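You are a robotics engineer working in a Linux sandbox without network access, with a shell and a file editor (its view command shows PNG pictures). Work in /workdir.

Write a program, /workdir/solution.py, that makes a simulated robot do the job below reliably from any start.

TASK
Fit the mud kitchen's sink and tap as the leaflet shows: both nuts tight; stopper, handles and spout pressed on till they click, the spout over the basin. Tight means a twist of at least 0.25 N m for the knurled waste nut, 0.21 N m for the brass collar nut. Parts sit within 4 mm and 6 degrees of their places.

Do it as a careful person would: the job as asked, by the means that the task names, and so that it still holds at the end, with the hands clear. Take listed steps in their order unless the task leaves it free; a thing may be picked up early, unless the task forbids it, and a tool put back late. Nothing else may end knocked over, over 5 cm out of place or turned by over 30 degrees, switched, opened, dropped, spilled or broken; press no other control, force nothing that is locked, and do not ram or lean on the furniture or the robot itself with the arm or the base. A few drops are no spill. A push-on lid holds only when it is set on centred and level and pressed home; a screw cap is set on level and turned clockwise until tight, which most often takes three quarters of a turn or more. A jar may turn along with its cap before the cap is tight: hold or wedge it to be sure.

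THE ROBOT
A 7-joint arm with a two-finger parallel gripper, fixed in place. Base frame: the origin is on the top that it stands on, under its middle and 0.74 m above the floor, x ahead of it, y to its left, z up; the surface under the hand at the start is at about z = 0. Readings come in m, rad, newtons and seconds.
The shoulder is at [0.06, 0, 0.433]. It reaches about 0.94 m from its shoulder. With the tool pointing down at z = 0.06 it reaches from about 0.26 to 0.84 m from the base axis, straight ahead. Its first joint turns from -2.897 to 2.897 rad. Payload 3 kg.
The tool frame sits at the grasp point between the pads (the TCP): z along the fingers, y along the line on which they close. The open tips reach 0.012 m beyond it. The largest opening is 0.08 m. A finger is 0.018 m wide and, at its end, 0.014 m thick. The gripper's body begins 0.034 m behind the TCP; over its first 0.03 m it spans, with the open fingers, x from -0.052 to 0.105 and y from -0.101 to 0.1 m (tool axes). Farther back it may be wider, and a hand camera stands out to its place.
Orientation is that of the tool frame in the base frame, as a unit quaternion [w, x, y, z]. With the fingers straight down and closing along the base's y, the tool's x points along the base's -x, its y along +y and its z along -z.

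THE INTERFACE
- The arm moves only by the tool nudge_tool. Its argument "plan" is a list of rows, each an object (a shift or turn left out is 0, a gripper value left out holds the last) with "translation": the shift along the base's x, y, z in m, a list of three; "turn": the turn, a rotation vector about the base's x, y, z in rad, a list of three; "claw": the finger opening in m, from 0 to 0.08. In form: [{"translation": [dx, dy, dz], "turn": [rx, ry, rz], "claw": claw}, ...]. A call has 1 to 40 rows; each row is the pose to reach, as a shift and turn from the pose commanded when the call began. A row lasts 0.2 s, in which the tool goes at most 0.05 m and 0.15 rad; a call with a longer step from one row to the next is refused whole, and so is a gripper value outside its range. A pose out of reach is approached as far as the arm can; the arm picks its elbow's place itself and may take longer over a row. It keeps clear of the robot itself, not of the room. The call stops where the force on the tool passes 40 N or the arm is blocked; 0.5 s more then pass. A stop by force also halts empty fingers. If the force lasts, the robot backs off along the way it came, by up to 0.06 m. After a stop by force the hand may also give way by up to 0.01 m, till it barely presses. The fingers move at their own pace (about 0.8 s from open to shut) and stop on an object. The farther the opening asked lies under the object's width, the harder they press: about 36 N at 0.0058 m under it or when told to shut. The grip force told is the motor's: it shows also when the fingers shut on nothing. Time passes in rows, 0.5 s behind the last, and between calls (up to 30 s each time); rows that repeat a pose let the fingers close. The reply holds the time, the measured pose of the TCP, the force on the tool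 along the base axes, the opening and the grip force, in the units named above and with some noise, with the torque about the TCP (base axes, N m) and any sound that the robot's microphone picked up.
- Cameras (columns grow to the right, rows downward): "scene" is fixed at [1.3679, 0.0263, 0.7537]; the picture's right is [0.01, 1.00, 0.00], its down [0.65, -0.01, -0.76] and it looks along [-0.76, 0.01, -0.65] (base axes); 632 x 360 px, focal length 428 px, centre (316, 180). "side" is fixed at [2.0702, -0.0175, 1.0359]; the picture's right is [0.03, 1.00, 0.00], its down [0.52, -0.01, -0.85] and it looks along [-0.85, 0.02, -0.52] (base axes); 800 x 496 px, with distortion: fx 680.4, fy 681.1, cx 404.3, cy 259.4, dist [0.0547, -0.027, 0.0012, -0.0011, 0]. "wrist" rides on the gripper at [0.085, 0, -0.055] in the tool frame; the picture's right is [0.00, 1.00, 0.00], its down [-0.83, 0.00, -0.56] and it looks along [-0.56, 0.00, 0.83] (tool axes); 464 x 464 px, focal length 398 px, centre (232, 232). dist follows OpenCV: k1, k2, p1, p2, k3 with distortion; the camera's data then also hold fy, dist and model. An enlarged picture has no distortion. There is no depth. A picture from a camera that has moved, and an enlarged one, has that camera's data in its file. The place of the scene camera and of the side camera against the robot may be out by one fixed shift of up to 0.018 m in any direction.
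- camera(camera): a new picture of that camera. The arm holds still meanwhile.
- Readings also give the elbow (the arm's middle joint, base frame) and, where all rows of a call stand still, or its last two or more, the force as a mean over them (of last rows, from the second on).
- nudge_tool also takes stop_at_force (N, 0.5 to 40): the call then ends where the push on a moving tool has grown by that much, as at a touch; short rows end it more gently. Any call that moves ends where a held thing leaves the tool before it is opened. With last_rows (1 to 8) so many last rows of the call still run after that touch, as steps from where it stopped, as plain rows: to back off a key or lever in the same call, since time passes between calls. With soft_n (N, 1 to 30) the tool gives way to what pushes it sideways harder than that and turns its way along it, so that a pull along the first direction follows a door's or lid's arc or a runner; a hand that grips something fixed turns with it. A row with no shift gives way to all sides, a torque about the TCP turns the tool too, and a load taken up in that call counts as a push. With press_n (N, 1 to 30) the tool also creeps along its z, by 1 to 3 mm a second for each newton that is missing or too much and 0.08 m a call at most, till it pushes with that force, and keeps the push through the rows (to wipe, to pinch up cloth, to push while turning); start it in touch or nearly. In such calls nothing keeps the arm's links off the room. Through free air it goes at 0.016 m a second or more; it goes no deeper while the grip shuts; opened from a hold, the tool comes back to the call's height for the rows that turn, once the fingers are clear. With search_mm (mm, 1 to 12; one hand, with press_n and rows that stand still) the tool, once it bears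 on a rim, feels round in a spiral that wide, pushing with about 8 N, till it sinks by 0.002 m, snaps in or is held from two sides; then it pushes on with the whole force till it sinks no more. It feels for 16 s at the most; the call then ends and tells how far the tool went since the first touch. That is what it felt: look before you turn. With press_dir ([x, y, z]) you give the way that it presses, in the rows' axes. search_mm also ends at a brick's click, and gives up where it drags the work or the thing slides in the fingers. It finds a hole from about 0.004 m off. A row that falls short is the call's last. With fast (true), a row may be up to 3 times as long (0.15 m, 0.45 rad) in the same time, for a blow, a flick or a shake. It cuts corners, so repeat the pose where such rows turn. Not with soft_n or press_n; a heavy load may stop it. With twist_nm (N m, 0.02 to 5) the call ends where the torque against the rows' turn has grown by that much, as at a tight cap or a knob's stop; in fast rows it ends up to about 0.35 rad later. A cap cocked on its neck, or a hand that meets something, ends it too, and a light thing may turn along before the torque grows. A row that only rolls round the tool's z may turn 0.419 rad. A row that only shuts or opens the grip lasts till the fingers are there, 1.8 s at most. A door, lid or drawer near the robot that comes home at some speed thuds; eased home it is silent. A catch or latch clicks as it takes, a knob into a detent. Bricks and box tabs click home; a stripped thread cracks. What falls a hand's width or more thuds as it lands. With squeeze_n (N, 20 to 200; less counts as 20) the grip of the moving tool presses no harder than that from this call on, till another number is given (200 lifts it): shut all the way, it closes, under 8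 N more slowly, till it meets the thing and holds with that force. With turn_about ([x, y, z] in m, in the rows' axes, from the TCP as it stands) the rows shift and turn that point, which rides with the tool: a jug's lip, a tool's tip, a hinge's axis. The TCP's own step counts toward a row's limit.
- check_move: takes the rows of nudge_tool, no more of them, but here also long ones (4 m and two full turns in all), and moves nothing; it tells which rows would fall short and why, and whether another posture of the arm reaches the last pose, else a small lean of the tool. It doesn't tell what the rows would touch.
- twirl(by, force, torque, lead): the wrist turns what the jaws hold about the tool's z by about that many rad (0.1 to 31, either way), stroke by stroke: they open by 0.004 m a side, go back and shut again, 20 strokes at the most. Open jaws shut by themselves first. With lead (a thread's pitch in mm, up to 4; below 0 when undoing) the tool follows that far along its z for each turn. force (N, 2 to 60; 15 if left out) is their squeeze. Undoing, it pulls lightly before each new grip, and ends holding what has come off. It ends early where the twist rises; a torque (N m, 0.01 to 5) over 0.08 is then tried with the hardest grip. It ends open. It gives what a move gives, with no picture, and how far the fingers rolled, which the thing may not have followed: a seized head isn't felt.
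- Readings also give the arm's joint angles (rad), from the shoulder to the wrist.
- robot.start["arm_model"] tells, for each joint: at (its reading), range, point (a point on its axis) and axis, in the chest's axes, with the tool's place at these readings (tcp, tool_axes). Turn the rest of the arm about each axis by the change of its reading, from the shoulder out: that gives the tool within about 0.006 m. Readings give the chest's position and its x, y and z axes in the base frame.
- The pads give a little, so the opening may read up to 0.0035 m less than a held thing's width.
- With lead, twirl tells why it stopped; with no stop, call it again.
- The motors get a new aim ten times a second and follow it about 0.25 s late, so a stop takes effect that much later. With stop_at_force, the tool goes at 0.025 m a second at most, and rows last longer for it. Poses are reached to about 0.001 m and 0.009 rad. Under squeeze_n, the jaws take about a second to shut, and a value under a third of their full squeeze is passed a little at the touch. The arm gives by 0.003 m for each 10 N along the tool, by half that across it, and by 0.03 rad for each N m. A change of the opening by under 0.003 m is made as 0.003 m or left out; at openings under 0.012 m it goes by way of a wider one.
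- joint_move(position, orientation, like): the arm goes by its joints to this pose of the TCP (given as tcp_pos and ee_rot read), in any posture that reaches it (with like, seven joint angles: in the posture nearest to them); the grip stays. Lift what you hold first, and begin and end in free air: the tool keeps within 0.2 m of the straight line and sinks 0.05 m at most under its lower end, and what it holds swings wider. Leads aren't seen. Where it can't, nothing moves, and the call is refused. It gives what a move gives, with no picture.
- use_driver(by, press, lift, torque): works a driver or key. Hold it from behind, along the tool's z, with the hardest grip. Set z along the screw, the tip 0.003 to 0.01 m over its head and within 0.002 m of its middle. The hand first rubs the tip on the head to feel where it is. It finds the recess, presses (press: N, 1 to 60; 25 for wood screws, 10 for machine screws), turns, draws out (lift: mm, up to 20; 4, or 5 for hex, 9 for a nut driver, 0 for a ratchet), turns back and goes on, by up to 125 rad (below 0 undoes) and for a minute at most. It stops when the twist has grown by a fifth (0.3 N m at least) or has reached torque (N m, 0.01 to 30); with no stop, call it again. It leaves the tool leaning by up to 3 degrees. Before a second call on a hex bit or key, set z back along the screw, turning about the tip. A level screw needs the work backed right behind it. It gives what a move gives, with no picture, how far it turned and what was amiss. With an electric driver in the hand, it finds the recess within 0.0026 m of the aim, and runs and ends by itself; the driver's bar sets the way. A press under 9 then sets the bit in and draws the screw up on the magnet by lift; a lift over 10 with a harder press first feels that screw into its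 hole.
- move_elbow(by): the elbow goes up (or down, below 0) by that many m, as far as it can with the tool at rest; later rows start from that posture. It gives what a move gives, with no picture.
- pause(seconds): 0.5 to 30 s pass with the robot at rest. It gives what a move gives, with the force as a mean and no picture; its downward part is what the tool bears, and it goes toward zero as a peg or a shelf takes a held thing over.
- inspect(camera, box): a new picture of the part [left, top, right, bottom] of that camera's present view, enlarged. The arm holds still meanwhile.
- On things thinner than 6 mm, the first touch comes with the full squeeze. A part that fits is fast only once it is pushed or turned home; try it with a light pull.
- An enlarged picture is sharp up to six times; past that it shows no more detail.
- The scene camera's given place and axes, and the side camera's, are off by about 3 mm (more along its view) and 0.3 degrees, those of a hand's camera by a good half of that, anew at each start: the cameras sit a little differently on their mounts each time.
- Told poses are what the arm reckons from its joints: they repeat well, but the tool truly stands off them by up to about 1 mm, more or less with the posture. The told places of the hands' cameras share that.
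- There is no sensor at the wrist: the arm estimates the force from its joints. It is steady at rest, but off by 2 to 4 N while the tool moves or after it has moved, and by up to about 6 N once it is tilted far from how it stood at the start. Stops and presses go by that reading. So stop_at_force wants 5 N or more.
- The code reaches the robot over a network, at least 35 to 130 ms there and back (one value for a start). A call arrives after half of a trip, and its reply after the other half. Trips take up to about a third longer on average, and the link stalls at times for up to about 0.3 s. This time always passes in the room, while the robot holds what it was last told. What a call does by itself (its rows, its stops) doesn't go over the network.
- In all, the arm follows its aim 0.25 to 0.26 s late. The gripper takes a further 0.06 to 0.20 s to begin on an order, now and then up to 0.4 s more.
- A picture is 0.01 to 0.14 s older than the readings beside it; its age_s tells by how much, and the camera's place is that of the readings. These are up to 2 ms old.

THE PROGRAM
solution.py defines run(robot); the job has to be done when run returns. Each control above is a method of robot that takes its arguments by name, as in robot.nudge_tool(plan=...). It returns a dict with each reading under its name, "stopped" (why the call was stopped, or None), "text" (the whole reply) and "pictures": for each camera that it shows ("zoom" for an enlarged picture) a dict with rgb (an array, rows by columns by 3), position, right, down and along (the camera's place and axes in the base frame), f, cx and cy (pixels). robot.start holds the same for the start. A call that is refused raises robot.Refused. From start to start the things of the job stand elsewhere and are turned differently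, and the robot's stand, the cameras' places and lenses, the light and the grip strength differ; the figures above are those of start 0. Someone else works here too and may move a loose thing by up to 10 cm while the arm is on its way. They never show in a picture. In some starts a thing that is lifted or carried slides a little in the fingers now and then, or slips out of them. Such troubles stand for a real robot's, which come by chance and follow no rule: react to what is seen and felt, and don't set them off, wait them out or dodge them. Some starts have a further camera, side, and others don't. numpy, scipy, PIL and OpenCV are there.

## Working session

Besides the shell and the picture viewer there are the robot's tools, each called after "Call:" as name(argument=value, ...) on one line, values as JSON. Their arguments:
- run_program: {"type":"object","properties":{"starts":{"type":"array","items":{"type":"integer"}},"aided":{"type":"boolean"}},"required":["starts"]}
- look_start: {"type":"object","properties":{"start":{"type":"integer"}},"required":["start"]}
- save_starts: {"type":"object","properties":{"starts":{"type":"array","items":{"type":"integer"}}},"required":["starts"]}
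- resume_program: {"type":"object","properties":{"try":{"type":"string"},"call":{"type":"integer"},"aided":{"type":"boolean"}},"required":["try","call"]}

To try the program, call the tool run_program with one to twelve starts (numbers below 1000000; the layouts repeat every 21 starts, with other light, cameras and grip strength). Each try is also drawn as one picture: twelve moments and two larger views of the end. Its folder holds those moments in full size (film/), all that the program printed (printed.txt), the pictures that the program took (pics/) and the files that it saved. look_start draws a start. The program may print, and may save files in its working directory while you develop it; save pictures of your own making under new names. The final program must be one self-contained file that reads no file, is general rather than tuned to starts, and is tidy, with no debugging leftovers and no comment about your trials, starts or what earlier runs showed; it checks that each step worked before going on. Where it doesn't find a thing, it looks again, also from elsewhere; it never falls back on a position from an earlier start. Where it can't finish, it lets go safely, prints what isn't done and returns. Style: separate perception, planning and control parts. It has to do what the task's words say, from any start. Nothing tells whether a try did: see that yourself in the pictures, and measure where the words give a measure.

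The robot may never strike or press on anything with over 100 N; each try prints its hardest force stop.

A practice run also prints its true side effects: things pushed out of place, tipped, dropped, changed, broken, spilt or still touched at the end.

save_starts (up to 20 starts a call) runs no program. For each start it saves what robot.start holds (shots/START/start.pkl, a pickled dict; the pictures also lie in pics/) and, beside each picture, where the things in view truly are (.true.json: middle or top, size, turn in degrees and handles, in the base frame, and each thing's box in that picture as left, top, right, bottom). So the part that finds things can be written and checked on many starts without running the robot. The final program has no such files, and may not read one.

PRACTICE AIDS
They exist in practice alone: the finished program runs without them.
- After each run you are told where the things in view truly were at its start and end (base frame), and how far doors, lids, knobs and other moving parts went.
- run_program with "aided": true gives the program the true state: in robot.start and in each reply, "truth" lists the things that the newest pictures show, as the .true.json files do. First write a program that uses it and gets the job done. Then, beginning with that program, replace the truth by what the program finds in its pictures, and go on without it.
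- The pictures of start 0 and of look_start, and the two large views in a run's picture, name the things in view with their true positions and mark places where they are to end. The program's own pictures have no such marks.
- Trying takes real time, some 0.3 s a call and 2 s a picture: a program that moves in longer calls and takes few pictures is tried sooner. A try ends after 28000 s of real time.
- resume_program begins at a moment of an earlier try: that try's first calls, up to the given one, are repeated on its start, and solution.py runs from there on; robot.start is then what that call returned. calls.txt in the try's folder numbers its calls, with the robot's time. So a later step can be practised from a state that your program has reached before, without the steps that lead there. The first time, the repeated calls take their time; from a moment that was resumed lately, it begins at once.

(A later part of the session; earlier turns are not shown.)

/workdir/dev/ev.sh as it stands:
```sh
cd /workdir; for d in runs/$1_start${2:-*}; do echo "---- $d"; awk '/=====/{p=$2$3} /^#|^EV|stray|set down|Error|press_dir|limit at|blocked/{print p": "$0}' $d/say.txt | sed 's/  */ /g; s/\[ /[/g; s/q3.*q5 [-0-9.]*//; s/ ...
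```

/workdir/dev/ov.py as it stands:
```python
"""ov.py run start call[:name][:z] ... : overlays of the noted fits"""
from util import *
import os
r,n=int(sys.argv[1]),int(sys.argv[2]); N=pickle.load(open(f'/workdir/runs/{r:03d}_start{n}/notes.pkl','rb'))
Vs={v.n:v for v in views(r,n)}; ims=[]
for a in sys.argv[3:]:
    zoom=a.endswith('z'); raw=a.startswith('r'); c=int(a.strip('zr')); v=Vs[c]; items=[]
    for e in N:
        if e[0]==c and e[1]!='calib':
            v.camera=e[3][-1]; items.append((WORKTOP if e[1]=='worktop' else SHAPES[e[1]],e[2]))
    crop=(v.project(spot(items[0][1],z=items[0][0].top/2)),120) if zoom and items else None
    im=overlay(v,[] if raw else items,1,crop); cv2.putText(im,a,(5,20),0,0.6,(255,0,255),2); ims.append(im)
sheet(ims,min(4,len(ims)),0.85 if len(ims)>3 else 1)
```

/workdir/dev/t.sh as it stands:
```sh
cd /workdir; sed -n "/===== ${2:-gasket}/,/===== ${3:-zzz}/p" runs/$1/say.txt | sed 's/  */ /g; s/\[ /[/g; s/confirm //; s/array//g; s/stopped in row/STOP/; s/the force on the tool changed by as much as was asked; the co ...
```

Call:
run_program(starts=[21,22,23,24,25,26,27,28,29,30,31,32], aided=true)

```text
start 21: the program ran to its end; ended at 974 s after 451 calls; force stops 2, the hardest at 66 N; side effects: none; picture: runs/060_start21/film.png
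truly, at the start (base frame, m): small steel basin middle [0.781, -0.14, 0.031], turned 110.0 degrees; red waste seal middle [0.585, -0.215, 0.018], turned 102.0 degrees; black tap gasket middle [0.225, 0.234, 0.023], turned 144.0 degrees; chrome tap bridge middle [0.345, 0.259, 0.01], turned 130.0 degrees; knurled waste nut middle [0.656, -0.338, 0.009], turned 125.0 degrees; black sink stopper middle [0.641, -0.425, 0.015], turned 119.0 degrees; brass collar nut middle [0.462, 0.253, 0.007], turned 104.0 degrees; red tap handle middle [0.438, 0.324, 0.013], turned 130.0 degrees; blue tap handle middle [0.285, 0.379, 0.013], turned 152.0 degrees; swan neck spout middle [0.149, 0.23, 0.069], turned 54.0 degrees; leaflet middle [0.343, -0.255, 0.133], turned 146.0 degrees; ribbed seal rest middle [0.585, -0.215, 0.008], turned 102.0 degrees
truly, at the end (base frame, m): small steel basin middle [0.555, 0.058, 0.067], turned 154.0 degrees; red waste seal middle [0.554, 0.059, 0.041], turned 130.0 degrees; black tap gasket middle [0.459, -0.037, 0.097], turned 135.0 degrees; chrome tap bridge middle [0.458, -0.037, 0.109], turned 135.0 degrees; knurled waste nut middle [0.554, 0.059, 0.052], turned 128.0 degrees; black sink stopper middle [0.554, 0.059, 0.069], turned -155.0 degrees; brass collar nut middle [0.458, -0.037, 0.126], turned 85.0 degrees; red tap handle middle [0.499, -0.078, 0.135], turned 45.0 degrees; blue tap handle middle [0.417, 0.004, 0.135], turned 45.0 degrees; swan neck spout middle [0.488, -0.008, 0.193], turned 135.0 degrees; leaflet middle [0.343, -0.255, 0.133], turned 146.0 degrees

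start 22: the program ran to its end; ended at 965 s after 415 calls; force stops 0; side effects: none; picture: runs/060_start22/film.png
truly, at the start (base frame, m): small steel basin middle [0.472, -0.658, 0.031], turned 96.0 degrees; red waste seal middle [0.276, -0.578, 0.018], turned 87.0 degrees; black tap gasket middle [0.291, -0.041, 0.023], turned 70.0 degrees; chrome tap bridge middle [0.432, -0.095, 0.01], turned 93.0 degrees; knurled waste nut middle [0.303, -0.688, 0.009], turned 89.0 degrees; black sink stopper middle [0.179, -0.766, 0.015], turned 66.0 degrees; brass collar nut middle [0.564, -0.124, 0.007], turned 97.0 degrees; red tap handle middle [0.507, -0.076, 0.013], turned 86.0 degrees; blue tap handle middle [0.469, 0.054, 0.013], turned 124.0 degrees; swan neck spout middle [0.266, 0.031, 0.069], turned -20.0 degrees; tap parts board middle [0.278, -0.015, 0.015], turned 70.0 degrees
truly, at the end (base frame, m): small steel basin middle [0.435, -0.349, 0.067], turned 146.0 degrees; red waste seal middle [0.434, -0.35, 0.041], turned 79.0 degrees; black tap gasket middle [0.298, -0.351, 0.097], turned 90.0 degrees; chrome tap bridge middle [0.297, -0.35, 0.109], turned 90.0 degrees; knurled waste nut middle [0.434, -0.35, 0.052], turned 163.0 degrees; black sink stopper middle [0.434, -0.35, 0.069], turned 110.0 degrees; brass collar nut middle [0.298, -0.35, 0.126], turned 74.0 degrees; red tap handle middle [0.298, -0.408, 0.135], turned 0.0 degrees; blue tap handle middle [0.298, -0.292, 0.135], turned 89.0 degrees; swan neck spout middle [0.339, -0.35, 0.193], turned 90.0 degrees; leaflet middle [0.081, -0.482, 0.133], turned 100.0 degrees

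start 23: the program ran to its end; ended at 1154 s after 523 calls; force stops 2, the hardest at 52 N; side effects: none; picture: runs/060_start23/film.png
truly, at the start (base frame, m): small steel basin middle [0.455, -0.698, 0.031], turned 82.0 degrees; red waste seal middle [0.259, -0.626, 0.018], turned 97.0 degrees; black tap gasket middle [0.31, -0.025, 0.023], turned 89.0 degrees; chrome tap bridge middle [0.389, -0.038, 0.01], turned 89.0 degrees; knurled waste nut middle [0.21, -0.712, 0.009], turned 93.0 degrees; black sink stopper middle [0.266, -0.779, 0.015], turned 58.0 degrees; brass collar nut middle [0.469, -0.094, 0.007], turned 79.0 degrees; red tap handle middle [0.453, -0.027, 0.013], turned 75.0 degrees; blue tap handle middle [0.527, 0.027, 0.013], turned 116.0 degrees; swan neck spout middle [0.263, 0.036, 0.069], turned -1.0 degrees; tap parts board middle [0.29, -0.004, 0.015], turned 89.0 degrees
truly, at the end (base frame, m): small steel basin middle [0.434, -0.351, 0.067], turned 53.0 degrees; red waste seal middle [0.434, -0.35, 0.041], turned 75.0 degrees; black tap gasket middle [0.298, -0.35, 0.097], turned 90.0 degrees; chrome tap bridge middle [0.299, -0.349, 0.109], turned 90.0 degrees; knurled waste nut middle [0.434, -0.35, 0.052], turned -173.0 degrees; black sink stopper middle [0.434, -0.35, 0.069], turned 99.0 degrees; brass collar nut middle [0.298, -0.35, 0.126], turned 57.0 degrees; red tap handle middle [0.298, -0.408, 0.135], turned 0.0 degrees; blue tap handle middle [0.298, -0.292, 0.135], turned 90.0 degrees; swan neck spout middle [0.339, -0.35, 0.193], turned 91.0 degrees; leaflet middle [0.077, -0.448, 0.133], turned 99.0 degrees

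start 24: the program ran to its end; ended at 1068 s after 486 calls; force stops 0; side effects: none; picture: runs/060_start24/film.png
truly, at the start (base frame, m): small steel basin middle [0.858, -0.238, 0.031], turned 123.0 degrees; red waste seal middle [0.679, -0.317, 0.018], turned 125.0 degrees; black tap gasket middle [0.302, 0.146, 0.023], turned 140.0 degrees; chrome tap bridge middle [0.407, 0.187, 0.01], turned 141.0 degrees; knurled waste nut middle [0.608, -0.372, 0.009], turned 102.0 degrees; black sink stopper middle [0.795, -0.411, 0.015], turned 138.0 degrees; brass collar nut middle [0.53, 0.168, 0.007], turned 125.0 degrees; red tap handle middle [0.461, 0.255, 0.013], turned 99.0 degrees; blue tap handle middle [0.399, 0.343, 0.013], turned 159.0 degrees; swan neck spout middle [0.225, 0.146, 0.069], turned 50.0 degrees; tap parts board middle [0.273, 0.142, 0.015], turned 140.0 degrees
truly, at the end (base frame, m): small steel basin middle [0.624, -0.012, 0.067], turned -174.0 degrees; red waste seal middle [0.625, -0.011, 0.041], turned -172.0 degrees; black tap gasket middle [0.529, -0.108, 0.097], turned 135.0 degrees; chrome tap bridge middle [0.528, -0.107, 0.109], turned 136.0 degrees; knurled waste nut middle [0.625, -0.011, 0.052], turned 152.0 degrees; black sink stopper middle [0.625, -0.011, 0.069], turned 120.0 degrees; brass collar nut middle [0.529, -0.107, 0.126], turned 60.0 degrees; red tap handle middle [0.57, -0.148, 0.135], turned 45.0 degrees; blue tap handle middle [0.488, -0.066, 0.135], turned 135.0 degrees; swan neck spout middle [0.559, -0.079, 0.193], turned 134.0 degrees; leaflet middle [0.33, -0.246, 0.133], turned 150.0 degrees

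start 25: the program ran to its end; ended at 1079 s after 477 calls; force stops 0; side effects: none; picture: runs/060_start25/film.png
truly, at the start (base frame, m): small steel basin middle [0.441, -0.761, 0.031], turned 91.0 degrees; red waste seal middle [0.283, -0.643, 0.018], turned 115.0 degrees; black tap gasket middle [0.294, -0.072, 0.023], turned 87.0 degrees; chrome tap bridge middle [0.42, -0.143, 0.01], turned 96.0 degrees; knurled waste nut middle [0.175, -0.677, 0.009], turned 97.0 degrees; black sink stopper middle [0.261, -0.725, 0.015], turned 89.0 degrees; brass collar nut middle [0.555, -0.215, 0.007], turned 95.0 degrees; red tap handle middle [0.505, -0.085, 0.013], turned 67.0 degrees; blue tap handle middle [0.483, -0.008, 0.013], turned 82.0 degrees; swan neck spout middle [0.249, -0.01, 0.069], turned -3.0 degrees; tap parts board middle [0.274, -0.05, 0.015], turned 87.0 degrees
truly, at the end (base frame, m): small steel basin middle [0.432, -0.4, 0.067], turned 111.0 degrees; red waste seal middle [0.434, -0.4, 0.041], turned 94.0 degrees; black tap gasket middle [0.298, -0.4, 0.097], turned 90.0 degrees; chrome tap bridge middle [0.298, -0.4, 0.109], turned 89.0 degrees; knurled waste nut middle [0.434, -0.4, 0.052], turned 98.0 degrees; black sink stopper middle [0.434, -0.4, 0.069], turned 111.0 degrees; brass collar nut middle [0.298, -0.4, 0.126], turned 8.0 degrees; red tap handle middle [0.298, -0.458, 0.135], turned 0.0 degrees; blue tap handle middle [0.298, -0.342, 0.135], turned 0.0 degrees; swan neck spout middle [0.339, -0.4, 0.193], turned 91.0 degrees; leaflet middle [0.074, -0.39, 0.133], turned 91.0 degrees

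start 26: the program ran to its end; ended at 922 s after 420 calls; force stops 15, the hardest at 64 N; side effects: none; picture: runs/060_start26/film.png
truly, at the start (base frame, m): small steel basin middle [0.809, -0.123, 0.031], turned 140.0 degrees; red waste seal middle [0.63, -0.234, 0.018], turned 142.0 degrees; black tap gasket middle [0.276, 0.191, 0.023], turned 137.0 degrees; chrome tap bridge middle [0.348, 0.246, 0.01], turned 128.0 degrees; knurled waste nut middle [0.611, -0.369, 0.009], turned 125.0 degrees; black sink stopper middle [0.834, -0.338, 0.015], turned 131.0 degrees; brass collar nut middle [0.51, 0.267, 0.007], turned 162.0 degrees; red tap handle middle [0.419, 0.359, 0.013], turned 107.0 degrees; blue tap handle middle [0.321, 0.379, 0.013], turned 179.0 degrees; swan neck spout middle [0.2, 0.195, 0.069], turned 47.0 degrees; tap parts board middle [0.247, 0.189, 0.015], turned 137.0 degrees
truly, at the end (base frame, m): small steel basin middle [0.553, 0.06, 0.067], turned -156.0 degrees; red waste seal middle [0.554, 0.06, 0.041], turned 146.0 degrees; black tap gasket middle [0.459, -0.037, 0.097], turned 135.0 degrees; chrome tap bridge middle [0.459, -0.037, 0.109], turned 135.0 degrees; knurled waste nut middle [0.554, 0.06, 0.052], turned 176.0 degrees; black sink stopper middle [0.554, 0.06, 0.069], turned 61.0 degrees; brass collar nut middle [0.458, -0.037, 0.126], turned -150.0 degrees; red tap handle middle [0.419, 0.359, 0.013], turned 107.0 degrees; blue tap handle middle [0.321, 0.379, 0.013], turned 179.0 degrees; swan neck spout middle [0.2, 0.195, 0.069], turned 47.0 degrees; leaflet middle [0.305, -0.238, 0.133], turned 144.0 degrees; ribbed seal rest middle [0.634, -0.223, 0.008], turned 147.0 degrees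; tap parts board middle [0.247, 0.189, 0.015], turned 137.0 degrees

start 27: the program ran to its end; ended at 963 s after 418 calls; force stops 0; side effects: none; picture: runs/060_start27/film.png
truly, at the start (base frame, m): small steel basin middle [0.474, -0.654, 0.031], turned 86.0 degrees; red waste seal middle [0.289, -0.59, 0.018], turned 98.0 degrees; black tap gasket middle [0.292, -0.055, 0.023], turned 82.0 degrees; chrome tap bridge middle [0.396, 0.01, 0.01], turned 95.0 degrees; knurled waste nut middle [0.259, -0.696, 0.009], turned 88.0 degrees; black sink stopper middle [0.333, -0.673, 0.015], turned 124.0 degrees; brass collar nut middle [0.517, -0.129, 0.007], turned 101.0 degrees; red tap handle middle [0.483, -0.052, 0.013], turned 47.0 degrees; blue tap handle middle [0.524, 0.028, 0.013], turned 120.0 degrees; swan neck spout middle [0.252, 0.01, 0.069], turned -8.0 degrees; leaflet middle [0.065, -0.417, 0.133], turned 100.0 degrees
truly, at the end (base frame, m): small steel basin middle [0.434, -0.351, 0.067], turned 131.0 degrees; red waste seal middle [0.434, -0.35, 0.041], turned 88.0 degrees; black tap gasket middle [0.298, -0.35, 0.097], turned -90.0 degrees; chrome tap bridge middle [0.299, -0.35, 0.109], turned 90.0 degrees; knurled waste nut middle [0.434, -0.35, 0.052], turned 57.0 degrees; black sink stopper middle [0.434, -0.35, 0.069], turned 146.0 degrees; brass collar nut middle [0.298, -0.35, 0.126], turned 101.0 degrees; red tap handle middle [0.298, -0.408, 0.135], turned 0.0 degrees; blue tap handle middle [0.298, -0.292, 0.135], turned 90.0 degrees; swan neck spout middle [0.339, -0.35, 0.193], turned 90.0 degrees; leaflet middle [0.065, -0.417, 0.133], turned 100.0 degrees; tap parts board middle [0.274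, -0.032, 0.015], turned 82.0 degrees

start 28: the program ran to its end; ended at 996 s after 431 calls; force stops 1, the hardest at 40 N; side effects: none; picture: runs/060_start28/film.png
truly, at the start (base frame, m): small steel basin middle [0.793, -0.162, 0.031], turned 151.0 degrees; red waste seal middle [0.646, -0.245, 0.018], turned 130.0 degrees; black tap gasket middle [0.271, 0.175, 0.023], turned 134.0 degrees; chrome tap bridge middle [0.32, 0.258, 0.01], turned 119.0 degrees; knurled waste nut middle [0.621, -0.359, 0.009], turned 146.0 degrees; black sink stopper middle [0.672, -0.403, 0.015], turned 102.0 degrees; brass collar nut middle [0.422, 0.297, 0.007], turned 152.0 degrees; red tap handle middle [0.371, 0.336, 0.013], turned 115.0 degrees; blue tap handle middle [0.268, 0.398, 0.013], turned 157.0 degrees; swan neck spout middle [0.195, 0.183, 0.069], turned 44.0 degrees; tap parts board middle [0.242, 0.175, 0.015], turned 134.0 degrees
truly, at the end (base frame, m): small steel basin middle [0.554, 0.06, 0.067], turned -137.0 degrees; red waste seal middle [0.554, 0.059, 0.041], turned 121.0 degrees; black tap gasket middle [0.458, -0.037, 0.097], turned 135.0 degrees; chrome tap bridge middle [0.457, -0.037, 0.109], turned 135.0 degrees; knurled waste nut middle [0.554, 0.06, 0.052], turned -144.0 degrees; black sink stopper middle [0.554, 0.06, 0.069], turned 123.0 degrees; brass collar nut middle [0.458, -0.037, 0.126], turned 160.0 degrees; red tap handle middle [0.499, -0.078, 0.135], turned 45.0 degrees; blue tap handle middle [0.417, 0.004, 0.135], turned 45.0 degrees; swan neck spout middle [0.488, -0.007, 0.193], turned 135.0 degrees; leaflet middle [0.33, -0.236, 0.133], turned 120.0 degrees; tap parts board middle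 [0.242, 0.175, 0.015], turned 134.0 degrees

start 29: the program ran to its end; ended at 998 s after 457 calls; force stops 0; side effects: none; picture: runs/060_start29/film.png
truly, at the start (base frame, m): small steel basin middle [0.763, 0.454, 0.031], turned 166.0 degrees; red waste seal middle [0.692, 0.283, 0.018], turned 179.0 degrees; black tap gasket middle [0.097, 0.321, 0.023], turned -179.0 degrees; chrome tap bridge middle [0.081, 0.4, 0.01], turned 178.0 degrees; knurled waste nut middle [0.787, 0.27, 0.009], turned 174.0 degrees; black sink stopper middle [0.777, 0.169, 0.015], turned -147.0 degrees; brass collar nut middle [0.21, 0.395, 0.007], turned -179.0 degrees; red tap handle middle [0.159, 0.487, 0.013], turned 152.0 degrees; blue tap handle middle [0.007, 0.498, 0.013], turned -146.0 degrees; swan neck spout middle [0.039, 0.271, 0.069], turned 91.0 degrees; leaflet middle [0.451, 0.082, 0.133], turned -167.0 degrees; ribbed seal rest middle [0.692, 0.283, 0.008], turned 179.0 degrees
truly, at the end (base frame, m): small steel basin middle [0.451, 0.434, 0.067], turned -123.0 degrees; red waste seal middle [0.45, 0.434, 0.041], turned 165.0 degrees; black tap gasket middle [0.451, 0.298, 0.097], turned 180.0 degrees; chrome tap bridge middle [0.45, 0.298, 0.109], turned 180.0 degrees; knurled waste nut middle [0.45, 0.434, 0.052], turned -141.0 degrees; black sink stopper middle [0.45, 0.434, 0.069], turned -169.0 degrees; brass collar nut middle [0.45, 0.298, 0.126], turned 147.0 degrees; red tap handle middle [0.508, 0.298, 0.135], turned 90.0 degrees; blue tap handle middle [0.392, 0.298, 0.135], turned -180.0 degrees; swan neck spout middle [0.45, 0.339, 0.193], turned -180.0 degrees; leaflet middle [0.451, 0.082, 0.133], turned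 -167.0 degrees

start 30: the program ran to its end; ended at 422 s after 169 calls; force stops 0; side effects: none; picture: runs/060_start30/film.png
truly, at the start (base frame, m): small steel basin middle [0.455, -0.648, 0.031], turned 69.0 degrees; red waste seal middle [0.278, -0.625, 0.018], turned 85.0 degrees; black tap gasket middle [0.3, -0.027, 0.023], turned 74.0 degrees; chrome tap bridge middle [0.414, -0.081, 0.01], turned 79.0 degrees; knurled waste nut middle [0.245, -0.708, 0.009], turned 86.0 degrees; black sink stopper middle [0.301, -0.777, 0.015], turned 90.0 degrees; brass collar nut middle [0.528, -0.109, 0.007], turned 110.0 degrees; red tap handle middle [0.512, -0.027, 0.013], turned 64.0 degrees; blue tap handle middle [0.445, 0.057, 0.013], turned 149.0 degrees; swan neck spout middle [0.269, 0.044, 0.069], turned -16.0 degrees; leaflet middle [0.06, -0.384, 0.133], turned 77.0 degrees; ribbed seal rest middle [0.278, -0.625, 0.008], turned 85.0 degrees
truly, at the end (base frame, m): small steel basin middle [0.434, -0.349, 0.067], turned 48.0 degrees; red waste seal middle [0.434, -0.352, 0.047], turned 158.0 degrees; black tap gasket middle [0.3, -0.027, 0.023], turned 74.0 degrees; chrome tap bridge middle [0.414, -0.081, 0.01], turned 79.0 degrees; knurled waste nut middle [0.245, -0.708, 0.009], turned 86.0 degrees; black sink stopper middle [0.301, -0.777, 0.015], turned 90.0 degrees; brass collar nut middle [0.528, -0.109, 0.007], turned 110.0 degrees; red tap handle middle [0.512, -0.027, 0.013], turned 64.0 degrees; blue tap handle middle [0.445, 0.057, 0.013], turned 149.0 degrees; swan neck spout middle [0.269, 0.044, 0.069], turned -16.0 degrees; leaflet middle [0.06, -0.384, 0.133], turned 77.0 degrees; ribbed seal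 rest middle [0.278, -0.625, 0.008], turned 86.0 degrees; tap parts board middle [0.285, -0.002, 0.015], turned 74.0 degrees

start 31: the program ran to its end; ended at 902 s after 408 calls; force stops 0; side effects: none; picture: runs/060_start31/film.png
truly, at the start (base frame, m): small steel basin middle [0.784, 0.43, 0.031], turned -172.0 degrees; red waste seal middle [0.698, 0.221, 0.018], turned -173.0 degrees; black tap gasket middle [0.23, 0.203, 0.023], turned -141.0 degrees; chrome tap bridge middle [0.145, 0.397, 0.01], turned -164.0 degrees; knurled waste nut middle [0.796, 0.211, 0.009], turned 169.0 degrees; black sink stopper middle [0.784, 0.272, 0.015], turned -180.0 degrees; brass collar nut middle [0.222, 0.553, 0.007], turned -161.0 degrees; red tap handle middle [0.143, 0.522, 0.013], turned 146.0 degrees; blue tap handle middle [0.011, 0.445, 0.013], turned 167.0 degrees; swan neck spout middle [0.215, 0.128, 0.069], turned 129.0 degrees; leaflet middle [0.605, 0.035, 0.133], turned -173.0 degrees; ribbed seal rest middle [0.698, 0.221, 0.008], turned -173.0 degrees; tap parts board middle [0.228, 0.174, 0.015], turned -141.0 degrees
truly, at the end (base frame, m): small steel basin middle [0.451, 0.434, 0.067], turned -169.0 degrees; red waste seal middle [0.45, 0.434, 0.041], turned 178.0 degrees; black tap gasket middle [0.451, 0.298, 0.097], turned -180.0 degrees; chrome tap bridge middle [0.45, 0.299, 0.109], turned -180.0 degrees; knurled waste nut middle [0.45, 0.434, 0.052], turned -99.0 degrees; black sink stopper middle [0.45, 0.434, 0.069], turned 158.0 degrees; brass collar nut middle [0.45, 0.298, 0.126], turned 177.0 degrees; red tap handle middle [0.508, 0.298, 0.135], turned 90.0 degrees; blue tap handle middle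 [0.392, 0.298, 0.135], turned 90.0 degrees; swan neck spout middle [0.45, 0.339, 0.193], turned 180.0 degrees; tap parts board middle [0.228, 0.174, 0.015], turned -141.0 degrees

start 32: the program ran to its end; ended at 927 s after 428 calls; force stops 0; side effects: none; picture: runs/060_start32/film.png
truly, at the start (base frame, m): small steel basin middle [0.741, 0.462, 0.031], turned 179.0 degrees; red waste seal middle [0.742, 0.318, 0.018], turned -175.0 degrees; black tap gasket middle [0.138, 0.319, 0.023], turned -178.0 degrees; chrome tap bridge middle [0.086, 0.395, 0.01], turned -173.0 degrees; knurled waste nut middle [0.783, 0.197, 0.009], turned -164.0 degrees; black sink stopper middle [0.856, 0.213, 0.015], turned 179.0 degrees; brass collar nut middle [0.194, 0.553, 0.007], turned -161.0 degrees; red tap handle middle [0.117, 0.476, 0.013], turned 164.0 degrees; blue tap handle middle [-0.01, 0.475, 0.013], turned 176.0 degrees; swan neck spout middle [0.081, 0.268, 0.069], turned 92.0 degrees
truly, at the end (base frame, m): small steel basin middle [0.45, 0.433, 0.067], turned 135.0 degrees; red waste seal middle [0.45, 0.434, 0.041], turned 148.0 degrees; black tap gasket middle [0.451, 0.297, 0.097], turned -180.0 degrees; chrome tap bridge middle [0.45, 0.298, 0.109], turned -180.0 degrees; knurled waste nut middle [0.45, 0.434, 0.052], turned -175.0 degrees; black sink stopper middle [0.45, 0.434, 0.069], turned 67.0 degrees; brass collar nut middle [0.45, 0.298, 0.126], turned 155.0 degrees; red tap handle middle [0.508, 0.298, 0.135], turned 90.0 degrees; blue tap handle middle [0.392, 0.298, 0.135], turned 90.0 degrees; swan neck spout middle [0.45, 0.339, 0.193], turned 180.0 degrees; leaflet middle [0.415, 0.078, 0.133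], turned 177.0 degrees; tap parts board middle [0.119, 0.297, 0.015], turned -178.0 degrees
```

```bash
cd /workdir && sh dev/ev.sh 060 | cut -c1-140 | awk '{k=$0; gsub(/[-0-9.]+/,"",k); c[k]++; if (c[k]<=3 || /----/) print}'
```

```text
---- runs/060_start21
seal: 82 nudge 4 {'saf': 7} t155 [554.9 58. 63.5] F [0.4, -0.7, 0.7] w 0.0433  row 4:  limit at 40 N 
wastenut: 115 twirl 0 {'by': 3, 'force': 15, 'torque': 0.35, 'lead': 1.0471975511965967} t214 [554.4 60.8 63.4] F [-2.2, 2.1, 5.4] w 0.0632 
wastenut: * 115 screwed waste nut 43.0287  limit at 66 N 
wastenut: # the waste nut is not tight
---- runs/060_start22
---- runs/060_start23
basin: # the basin has moved in the fingers
basin: # the basin has moved in the fingers
basin: * 64 set down basin 0.1074 0.2494 [0.454 -0.698 0.006 1. ]
basin: # the basin cannot be brought to its seat in this grip
basin: * 80 stray basin 0.86 mid [443.4 -692.1 31.3] tilt 0 true [442.0, -693.0, 31.0] tilt 0
seal: # the seal could not be gripped where it lay
seal: # the seal could not be gripped where it lay
wastenut: 171 twirl 0 {'by': 3, 'force': 15, 'torque': 0.35, 'lead': 0.05} t325 [434. -350.2 63.5] F [1.2, 0.9, 0.2] w 0.0616  stopped:  lim
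wastenut: * 171 screwed waste nut 42.6048  limit at 52 N 
wastenut: # the waste nut is not tight
wastenut: 192 twirl 0 {'by': 10, 'force': 15, 'torque': 0.35, 'lead': 0.05} t406 [434.1 -349.8 65. ] F [1.4, -0.2, 0.2] w 0.0672  stopped:  
wastenut: * 192 screwed waste nut 44.3625  limit at 40 N 
wastenut: # the waste nut is not tight
---- runs/060_start24
stopper: # the stopper is no longer where it was
stopper: * 174 stray stopper 0.80 mid [806.4 -323.7 15.1] tilt 0 true [806.0, -324.0, 15.0] tilt 0
bridge: 323 nudge 4 {'press_n': 10, 'search_mm': 3.0, 'press_dir': [0, 0, -1]} t638 [528.2 -106. 122. ] F [-0.2, 0.6, 1.5] w 0.0375  the too
---- runs/060_start25
spout: # the spout has not clicked
spout: # the spout has not clicked
---- runs/060_start26
collarnut: # the collar nut is not tight
collarnut: # a move was stopped: row 5: the held thing left the tool
collarnut: 361 nudge 4 t845 [458.7 -37.4 155.2] F [-0.7, 0.7, -0.7] w 0.0122  row 4:  limit at 61 N 
collarnut: # a move was stopped: row 4:  limit at 61 N 
collarnut: 365 nudge 6 t849 [458.7 -37.4 155.2] F [0.5, 0.1, -3.4] w 0.0122  row 3:  limit at 48 N 
collarnut: # a move was stopped: row 3:  limit at 48 N 
collarnut: 369 nudge 23 t854 [458.7 -37.4 155.3] F [-1.9, -0.1, 1.2] w 0.0122  row 3:  limit at 64 N 
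collarnut: # a move was stopped: row 3:  limit at 64 N 
collarnut: 413 nudge 31 t912 [458.6 -37.2 156. ] F [0.8, 0.1, -2.6] w 0.0122  row 3:  limit at 61 N 
collarnut: # the collar nut could not be fitted; not done: collar nut, red handle, blue handle, spout
collarnut: 417 nudge 23 t916 [458.6 -37.2 156. ] F [-1.1, 0.1, 0.9] w 0.0122  row 3:  limit at 56 N 
collarnut: * 418 set down collar nut 0.0354 0.0519 [0.458 -0.036 0.143 1. ]
---- runs/060_start27
---- runs/060_start28
wastenut: 115 twirl 0 {'by': 3, 'force': 15, 'torque': 0.35, 'lead': 1.5} t218 [551.7 57.5 62.8] F [0.5, 1.1, -0.2] w 0.0677  stopped:  limi
---- runs/060_start29
bluehandle: # the blue handle is no longer where it was
bluehandle: * 382 stray blue handle 0.77 mid [65.1 556.3 13.3] tilt 1 true [65.0, 556.0, 13.0] tilt 0
---- runs/060_start30
basin: # the basin is no longer where it was
basin: * 54 stray basin 0.88 mid [441.9 -732.8 29.9] tilt 1 true [443.0, -733.0, 31.0] tilt 0
seal: # the seal could not be gripped where it lay
seal: # the seal could not be fitted; not done: seal, waste nut, stopper, gasket, bridge, collar nut, red handle, blue handle, spout
---- runs/060_start31
gasket: # no way is free
---- runs/060_start32
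```

```bash
cd /workdir && sh dev/t.sh 060_start30 seal | head -60; sh dev/t.sh 060_start26 collar | head -50
```

```text
===== seal
 84 4 t182 [401.1 -271.1 271.6] F [0.7, -1.9, 1.4] w 0.065 
 85 18 t186 [285.9 -618.8 97.7] F [-0.2, -0.9, 0.3] w 0.065 
 86 joint 0 t187 [286.3 -618.1 97.5] F [-1.5, -1.4, -0.3] w 0.065 
 87 1 t188 [277.5 -626.5 88.2] F [0.3, -1.3, 0.6] w 0.065 
* 89 seal sup 0.83 col 0.85 [277.2 -625.1 15.4] d [0.5 1.3 0. ] r [0. 0. 0.]
 90 3 t191 [277.6 -625.4 68.3] F [-0.7, -1.4, 0.6] w 0.065 
 91 9 {'saf': 10} t194 [277.4 -625. 27.9] F [0.0, -1.0, 1.8] w 0.065 
* 93 seal sup 0.87 col 0.88 [277.3 -625.2 15.4] d [0.1 -0.1 0. ] r [0. 0. 0.]
 94 4 t197 [277.4 -625.1 28.4] F [0.3, -1.2, 2.6] w 0.0433 
 95 6 t198 [276.8 -625.2 68.1] F [-1.1, -2.0, 0.7] w 0.0433 
* 97 seal sup 0.78 col 0.77 [277.3 -624.5 52.5] d [0.7 0.7 -2.3] r [0.01 -0.03 0.524]
 98 5 t202 [321.6 -580.8 132.1] F [-3.4, -3.5, 1.1] w 0.0433 
 99 20 t207 [434.9 -350.6 81.9] F [-0.5, -2.5, 0.2] w 0.0433 
* 101 seal sup 0.79 col 0.80 [434.7 -343.3 70.8] d [7. -0.1 4. ] r [-0.002 -0.005 0. ]
 102 2 {'saf': 7} t210 [434. -355.1 78.3] F [1.0, -2.5, 1.0] w 0.0433 
 103 1 {'saf': 7} t211 [433.4 -356.3 74.6] F [1.8, -2.1, 1.3] w 0.0433 
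 104 1 {'saf': 7} t212 [434. -357.2 71.7] F [1.9, -1.1, 0.9] w 0.0433 
 105 1 {'saf': 7} t212 [434.6 -358.2 68.8] F [0.4, -1.2, 2.2] w 0.0433 
 106 1 {'saf': 7} t213 [434.1 -357. 64.3] F [1.4, -1.9, 1.9] w 0.0433 
 107 3 {'saf': 7} t215 [434.1 -357.5 63.6] F [1.6, -2.2, 3.0] w 0.0433 
* 107 set on seal 52.2733 [0.222 -0.129 2.273]
 108 4 t216 [434.1 -357.5 63.6] F [1.4, -2.2, 2.6] w 0.0654 
 109 11 {'saf': 15} t219 [434.5 -355.9 113. ] F [-2.8, -2.8, -0.8] w 0.0654 
 110 2 t220 [432.8 -332.3 144.3] F [-0.5, -3.8, 0.7] w 0.0654 
 111 1 t222 [432.5 -320.9 156.5] F [-1.8, -3.9, 1.5] w 0.0802 
* 113 seal sup 0.73 col 0.74 [434.2 -356.1 39.5] d [0.3 -5.6 -4.8] r [0.029 -0.01 -0. ]
* 113 inspect seal [0.006 0.001 0.031]
# the seal could not be gripped where it lay; trying again
 114 9 {'saf': 28} t234 [432.5 -321.1 197.3] F [1.0, -1.5, -0.4] w 0.0802 
 115 2 t235 [433. -321.4 157. ] F [0.2, -3.1, 1.7] w 0.0802 
* 117 seal sup 0.73 col 0.75 [434. -356.1 39.5] d [0.2 -5.7 -4.8] r [0.029 -0.019 0. ]
* 117 inspect seal [0.006 0.001 0.035]
# the seal could not be gripped where it lay; trying again
 118 9 {'saf': 28} t248 [433.3 -321.3 196.7] F [1.3, -3.9, 0.0] w 0.0802 
 119 2 t249 [433.1 -321.5 157.7] F [0.2, -1.8, 1.6] w 0.0802 
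* 121 seal sup 0.77 col 0.70 [433.9 -354.1 42.7] d [0.1 -3.7 -1.5] r [0.039 -0.005 -0. ]
* 121 inspect seal [0.004 0.004 0.04 ]
 122 1 t252 [433.5 -321.1 157.5] F [0.3, -0.9, 1.5] w 0.0802 
* 124 seal sup 0.76 col 0.71 [433.6 -354.6 42.4] d [-0.2 -4.1 -1.9] r [0.037 -0.017 -0. ]
* 124 inspect seal [0.004 0.004 0.041]
# the seal could not be gripped where it lay; trying again
 125 9 {'saf': 28} t265 [433.7 -321. 197. ] F [-0.8, -2.6, -0.5] w 0.0802 
 126 2 t266 [433.2 -321.4 157.6] F [-0.1, -1.6, 2.9] w 0.0802 
* 128 seal sup 0.75 col 0.72 [433.9 -355.5 40.6] d [0. -5. -3.6] r [0.011 -0.004 -0. ]
* 128 inspect seal [0.005 0.002 0.011]
# the seal could not be gripped where it lay; trying again
 129 9 {'saf': 28} t280 [433.3 -321.3 197. ] F [-0.8, -1.3, 1.0] w 0.0802 
 130 2 t281 [432.6 -321.8 157.4] F [-1.0, -2.1, 1.6] w 0.0802 
* 132 seal sup 0.77 col 0.74 [434. -356.3 39.7] d [0.2 -5.8 -4.6] r [0.022 -0.014 -0. ]
* 132 inspect seal [0.006 0.001 0.026]
# the seal could not be gripped where it lay; trying again
 133 9 {'saf': 28} t294 [433. -321.7 197.2] F [-1.0, -3.5, -1.4] w 0.0802 
 134 2 t295 [432.5 -321.3 157.9] F [-1.1, -3.6, 2.9] w 0.0802 
* 136 seal sup 0.75 col 0.73 [434.1 -356.2 39.7] d [0.2 -5.7 -4.5] r [0.011 -0.009 -0. ]
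* 136 inspect seal [0.006 0.001 0.015]
# the seal could not be gripped where it lay; trying again
 137 9 {'saf': 28} t308 [432.6 -321.3 197.5] F [-0.7, -2.1, 0.5] w 0.0802 
 138 2 t309 [433.6 -321.7 157.5] F [0.7, -1.4, 1.9] w 0.0802 
* 140 seal sup 0.75 col 0.74 [434. -355.5 40.7] d [0.1 -5. -3.5] r [0.029 -0.007 -0. ]
===== collar nut
 293 4 t566 [455.5 47.9 300.4] F [1.2, -0.7, -0.7] w 0.0496 
 294 21 t571 [534.1 234.5 153.4] F [-1.0, 0.0, 0.2] w 0.0496 
 295 19 t576 [518.8 299.2 66.5] F [-0.7, 0.1, 1.3] w 0.0496 
* 297 collar nut sup 0.77 col 0.99 [510. 266.5 0. ] d [0. 0.2 0. ] r [0. 0. 0.]
 298 2 t578 [515.6 287.9 49.7] F [-0.3, 1.1, 2.1] w 0.0496 
 299 8 {'saf': 10} t580 [510.4 266.4 17.1] F [-0.4, -0.4, 1.4] w 0.0496 
* 301 collar nut sup 0.88 col 0.98 [510. 266.7 0. ] d [-0.1 0.2 0. ] r [0. 0. 0.]
 302 4 t584 [510.6 266.6 17.2] F [-0.2, -0.3, 1.4] w 0.0312 
 303 6 t585 [510.6 266.7 57.4] F [-1.8, -1.0, -1.0] w 0.0312 
* 305 collar nut sup 0.91 col 0.92 [510.3 266.6 40.6] d [0.5 -0.3 0.3] r [0.001 -0.001 0. ]
 306 40 t598 [476.7 -37.8 239.9] F [1.9, 0.8, 0.3] w 0.0312 
 307 1 t599 [469.9 -37.7 216.5] F [1.1, 1.0, 0.9] w 0.0312 
 308 2 t600 [458.1 -37.4 182.8] F [1.9, 0.8, 1.8] w 0.0312 
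* 310 collar nut sup 0.87 col 0.97 [457.9 -37. 165.7] d [-0. 0.1 -0.1] r [-0.001 0.001 -0. ]
 311 2 {'saf': 7} t603 [457.5 -37. 175.8] F [0.8, 0.2, 2.1] w 0.0312 
 312 2 {'saf': 7} t604 [457.8 -37.2 168.9] F [0.7, -0.1, 1.7] w 0.0312 
 313 2 {'saf': 7} t605 [457.6 -36.9 161.6] F [0.5, 0.7, 1.0] w 0.0312 
 314 2 {'saf': 7} t606 [457.7 -36.9 155.2] F [0.9, 0.1, 0.8] w 0.0312 
 315 1 {'saf': 7} t606 [457.3 -36.8 153. ] F [1.5, 0.0, 1.4] w 0.0312 
 316 4 {'saf': 7} t608 [458. -36.5 145.2] F [1.0, 0.1, 1.9] w 0.0312  STOP 4: 
* 316 set on collar nut 128.19 [-0.442 0.186 0.19 ]
 317 4 t610 [458. -36.4 145.2] F [1.1, 0.1, 1.6] w 0.0502 
 318 11 {'saf': 15} t613 [480. -53.6 186.5] F [1.2, 0.8, -0.6] w 0.0502 
 319 12 t616 [459.7 -40.5 198.8] F [0.1, -0.7, -0.1] w 0.0502 
 320 1 t617 [457.7 -36.4 202.5] F [-0.8, -0.4, 0.6] w 0.0502 
* 322 collar nut sup 0.89 col 0.95 [457.9 -36.3 127.5] d [0. 0. -0.7] r [-0.01 0.005 0. ]
 323 3 t620 [457.9 -36.4 181.1] F [-0.3, 0.8, 1.4] w 0.0502 
 324 8 {'saf': 10} t622 [457.9 -36.7 141.4] F [0.7, 0.8, 0.8] w 0.0502 
* 326 collar nut sup 0.88 col 0.96 [457.8 -36.3 128.1] d [0. -0.1 0.6] r [0.002 -0.002 -0. ]
 327 4 t625 [458. -36.6 141.6] F [1.6, 1.4, 0.6] w 0.0306 
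 328 1 {'saf': 15} t626 [458. -36.6 141.6] F [1.6, 1.3, 0.8] w 0.0306 
 329 13 {'saf': 9.19141340085976} t627 [458. -36.6 141.6] F [0.8, 0.9, 1.6] w 0.0306  STOP 6: 
 330 8 {'press_n': 10} t630 [458. -36.6 141.6] F [-2.1, 1.2, 9.7] w 0.0306 
 331 twirl 0 {'by': 3, 'force': 15, 'torque': 0.3, 'lead': 1.5} t646 [457.9 -36.4 140.5] F [0.1, -0.1, -0.2] w 0.0477  fingers rolled: 3.002
 332 twirl 0 {'by': 10, 'force': 15, 'torque': 0.3, 'lead': 1.5} t688 [457.5 -36.8 138.1] F [0.3, 0.4, -0.1] w 0.0452  fingers rolled: 10.00
 333 twirl 0 {'by': 10, 'force': 15, 'torque': 0.3, 'lead': 1.5} t740 [458.4 -36.4 135.1] F [-0.7, 1.1, -0.6] w 0.0454  fingers rolled: 10.0
 334 twirl 0 {'by': 10, 'force': 15, 'torque': 0.3, 'lead': 1.5} t784 [457.9 -36.6 132.7] F [-0.6, -0.2, -0.7] w 0.0454  fingers rolled: 10.
 335 twirl 0 {'by': 10, 'force': 15, 'torque': 0.3, 'lead': 1.5} t810 [431.1 -36.6 132. ] F [0.2, -0.3, -0.7] w 0.0  fingers rolled: 2.269 s
* 335 screwed collar nut 118.4761 the grip shut on nothing
 336 4 t811 [431.1 -36.5 131.9] F [0.1, -0.1, -0.9] w 0.03 
 337 11 {'saf': 15} t814 [432.1 -38.5 182.7] F [0.1, -0.1, -0.9] w 0.03 
# the collar nut is not tight; trying again
 338 9 {'saf': 28} t817 [431.6 -38.6 222.5] F [0.9, 0.1, -0.9] w 0.03 
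 339 1 t819 [432.1 -38.4 207.2] F [0.7, 0.1, 1.7] w 0.05 
 340 1 t819 [431.3 -38.5 192.9] F [-0.1, 0.6, 1.7] w 0.05 
* 342 collar nut sup 0.44 col 0.53 [442. -39.6 118.5] d [7.4 9.2 0.3] r [0. 0. 0.]
 343 5 t823 [442.9 -42.6 192.1] F [-1.7, 1.4, 0.6] w 0.05 
* 345 collar nut sup 0.54 col 0.83 [451. -36.7 118.5] d [0.5 9.5 -0. ] r [0. 0. 0.]
 346 10 t828 [451.6 -39.8 191.7] F [-0.1, -0.2, 0.1] w 0.05 
```

```bash
cd /workdir && grep -n "^ *33[1-5] " runs/060_start26/say.txt | cut -c1-400; sh dev/t.sh 060_start26 collar | sed -n 50,80p; sh dev/t.sh 060_start21 seal stopper | grep -A14 -e "^ 8[0-2] " -e "^ 11[1-5] " | head -60
```

```text
316:   331 twirl 0 {'by': 3, 'force': 15, 'torque': 0.3, 'lead': 1.5} t646 [457.9 -36.4 140.5] F [0.1, -0.1, -0.2] w 0.0477 q3 -0.27 q5 0.48 fingers rolled: 3.002 strokes: 3
317:   332 twirl 0 {'by': 10, 'force': 15, 'torque': 0.3, 'lead': 1.5} t688 [457.5 -36.8 138.1] F [0.3, 0.4, -0.1] w 0.0452 q3 -0.39 q5 0.68 fingers rolled: 10.001 strokes: 4
318:   333 twirl 0 {'by': 10, 'force': 15, 'torque': 0.3, 'lead': 1.5} t740 [458.4 -36.4 135.1] F [-0.7, 1.1, -0.6] w 0.0454 q3 0.06 q5 0.02 fingers rolled: 10.001 strokes: 5
319:   334 twirl 0 {'by': 10, 'force': 15, 'torque': 0.3, 'lead': 1.5} t784 [457.9 -36.6 132.7] F [-0.6, -0.2, -0.7] w 0.0454 q3 -0.07 q5 0.28 fingers rolled: 10.001 strokes: 5
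320:   335 twirl 0 {'by': 10, 'force': 15, 'torque': 0.3, 'lead': 1.5} t810 [431.1 -36.6 132. ] F [0.2, -0.3, -0.7] w 0.0 q3 0.03 q5 0.21 fingers rolled: 2.269 strokes: 2 stopped: the grip shut on nothing
 346 10 t828 [451.6 -39.8 191.7] F [-0.1, -0.2, 0.1] w 0.05 
* 348 collar nut sup 0.87 col 0.99 [458.1 -36.1 118.5] d [2. 6.9 0.1] r [0. 0. 0.]
 349 5 t832 [459.5 -38. 192.3] F [-0.9, 0.0, -0.5] w 0.05 
* 351 collar nut sup 0.87 col 0.97 [457.8 -36. 118.8] d [-0.2 -0.2 0.3] r [-0.001 -0.011 -0. ]
 352 2 t834 [458.4 -37.4 172.9] F [0.3, 0.9, 1.6] w 0.05 
 353 9 {'saf': 10} t836 [458.8 -35.8 132.7] F [-1.1, -0.9, 0.9] w 0.05 
* 355 collar nut sup 0.89 col 0.92 [457.9 -36.1 119.8] d [0.1 0. 0.9] r [0.001 -0.019 0. ]
 356 4 t840 [458.1 -36.8 132.7] F [-2.6, -3.1, 0.9] w 0.0312 
 357 6 t841 [458.6 -37.3 155.1] F [-1.3, 0.2, -2.3] w 0.0123  STOP 5: the held thing left the tool; the commanded pose is now the measured o
# a move was stopped: STOP 5: the held thing left the tool; the commanded pose is now the measured one; trying again
 358 9 {'saf': 28} t842 [458.6 -37.3 155.1] F [-1.0, 0.2, -2.9] w 0.0122  STOP 4: 
* 360 collar nut sup 0.66 col 0.82 [454.2 -33.1 139.1] d [-4.8 -2.6 -3.1] r [-0.002 -0.049 -0. ]
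 361 4 t845 [458.7 -37.4 155.2] F [-0.7, 0.7, -0.7] w 0.0122  STOP 4: the force on the tool passed its limit at 61 N 
# a move was stopped: STOP 4: the force on the tool passed its limit at 61 N 
 362 9 {'saf': 28} t846 [458.7 -37.4 155.2] F [-0.7, 1.0, -0.5] w 0.0122  STOP 4: 
* 364 collar nut sup 0.63 col 0.88 [457. -37.4 131.2] d [5. 1.3 -8.2] r [-0.007 0.054 0. ]
 365 6 t849 [458.7 -37.4 155.2] F [0.5, 0.1, -3.4] w 0.0122  STOP 3: the force on the tool passed its limit at 48 N 
# a move was stopped: STOP 3: the force on the tool passed its limit at 48 N 
 366 9 {'saf': 28} t850 [458.7 -37.4 155.2] F [0.0, 0.4, -2.8] w 0.0122  STOP 3: 
* 368 collar nut sup 0.58 col 0.78 [458.1 -36.7 142.2] d [-0.6 1.1 11. ] r [0.01 -0.006 0. ]
 369 23 t854 [458.7 -37.4 155.3] F [-1.9, -0.1, 1.2] w 0.0122  STOP 3: the force on the tool passed its limit at 64 N 
# a move was stopped: STOP 3: the force on the tool passed its limit at 64 N 
 370 9 {'saf': 28} t855 [458.7 -37.4 155.3] F [-0.2, 0.0, -0.8] w 0.0122  STOP 4: 
* 372 collar nut sup 0.62 col 0.79 [454.1 -34. 139.3] d [-4. -2.5 -3.1] r [0.022 -0.105 -0.002]
 373 31 t859 [458.8 -37.3 155.3] F [-1.2, 0.8, 0.8] w 0.0122  STOP 3: the force on the tool passed its limit at 63 N 
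# a move was stopped: STOP 3: the force on the tool passed its limit at 63 N 
 374 9 {'saf': 28} t860 [458.8 -37.3 155.3] F [0.0, 0.3, -2.2] w 0.0122  STOP 3: 
* 376 collar nut sup 0.60 col 0.79 [454.3 -33.3 139.7] d [-0.5 0.4 0.4] r [0.03 0.017 -0.002]
 377 30 t865 [458.8 -37.3 155.4] F [0.1, 0.0, -2.9] w 0.0122  STOP 3: the force on the tool passed its limit at 48 N 
# a move was stopped: STOP 3: the force on the tool passed its limit at 48 N 
 378 9 {'saf': 28} t866 [458.8 -37.3 155.4] F [-0.9, 0.0, -0.1] w 0.0122  STOP 3: 
 80 1 {'saf': 7} t153 [555.4 58.3 69.8] F [-0.2, -0.2, -1.4] w 0.0433 
 81 1 {'saf': 7} t154 [554.8 57.9 65.7] F [0.4, -0.3, -1.8] w 0.0433 
 82 4 {'saf': 7} t155 [554.9 58. 63.5] F [0.4, -0.7, 0.7] w 0.0433  STOP 4: the force on the tool passed its limit at 40 N 
* 82 set on seal 50.0369 [0.253 -0.228 0.037]
 83 4 t157 [555. 58. 63.5] F [0.4, -0.8, 0.7] w 0.0653 
 84 11 {'saf': 15} t160 [554.2 57.4 113.6] F [0.7, 0.5, -1.8] w 0.0653 
 85 3 t161 [565.2 36.3 150.9] F [2.2, 0.6, -2.8] w 0.0653 
 86 1 t163 [566.9 33.8 158.5] F [0.9, -1.0, -1.8] w 0.0801 
* 88 seal sup 0.92 col 0.91 [555.6 57.6 47.4] d [-0.5 -0.9 3.2] r [0.013 -0.035 -0. ]
* 88 inspect seal [0.001 0.009 0.037]
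# the seal is fitted
===== waste nut
 89 4 t166 [566.9 33.8 158.5] F [0.9, -1.1, -1.7] w 0.0621 
 90 18 t171 [664.2 -265.2 97.9] F [0.0, -0.2, -1.1] w 0.0621 
 91 5 t172 [655.1 -339.6 81. ] F [0.4, 0.7, -1.1] w 0.0621 
* 93 waste nut sup 0.88 col 0.91 [656. -338.5 0. ] d [0.8 0.8 0. ] r [0. 0. 0.]
 94 3 t175 [655.8 -339.1 61.1] F [0.3, 1.0, -0.5] w 0.0621 
--
 111 20 {'saf': 27.095131856397572} t203 [555.2 59. 66.9] F [-6.2, -2.9, 20.8] w 0.0452 
 112 2 t204 [555.2 59. 66.8] F [-2.8, -2.6, 11.6] w 0.0451 
 113 2 t205 [555.2 59. 66.8] F [0.4, -2.1, 3.7] w 0.0451 
 114 8 {'press_n': 10} t207 [555.2 59. 66.8] F [-2.6, -2.6, 11.3] w 0.0451 
 115 twirl 0 {'by': 3, 'force': 15, 'torque': 0.35, 'lead': 1.0471975511965967} t214 [554.4 60.8 63.4] F [-2.2, 2.1, 5.4] w 0.0632  stopped:
* 115 screwed waste nut 43.0287 the force on the tool passed its limit at 66 N 
 116 11 {'saf': 15} t217 [554.5 61. 113.1] F [-0.9, 0.0, -1.1] w 0.0563 
# the waste nut is not tight; trying again
 117 9 {'saf': 28} t220 [554.5 60.7 153. ] F [-0.8, -0.1, -1.1] w 0.0563 
 118 1 t221 [553.9 59.2 149.4] F [0.2, 0.1, 0.9] w 0.0622 
 119 4 t222 [554.2 60.3 124.5] F [0.8, -0.3, -0.9] w 0.0622 
* 121 waste nut sup 0.88 col 0.97 [554.9 59.3 47.1] d [-0.6 1.6 4.1] r [-0.004 -0.008 -0. ]
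 122 1 t225 [555.7 59.5 128.5] F [1.2, -1.6, -1.0] w 0.0622 
* 124 waste nut sup 0.88 col 0.95 [554.8 59.3 47.1] d [0.1 -0.1 -0. ] r [-0.001 0.004 0. ]
 125 3 t228 [555.2 59.2 108.3] F [-0.6, -0.8, 1.1] w 0.0622 
 126 9 {'saf': 10} t230 [555.4 59.6 67.8] F [1.4, 0.7, -0.1] w 0.0622 
* 128 waste nut sup 0.86 col 0.98 [554.8 59.5 46.8] d [0. -0.2 -0.3] r [0.004 0.003 -0. ]
 129 4 t234 [555.2 59.8 67.9] F [1.1, 1.1, -0.1] w 0.0447 
 130 2 {'saf': 15} t235 [555.1 59.8 67.9] F [1.6, 3.6, 0.0] w 0.0447 
```

```bash
cd /workdir/dev && python ov.py 60 30 97 101 r101 113z r113 121z 128z r128; cp ../v.png ../v0.png
```

```text
(no output)
```

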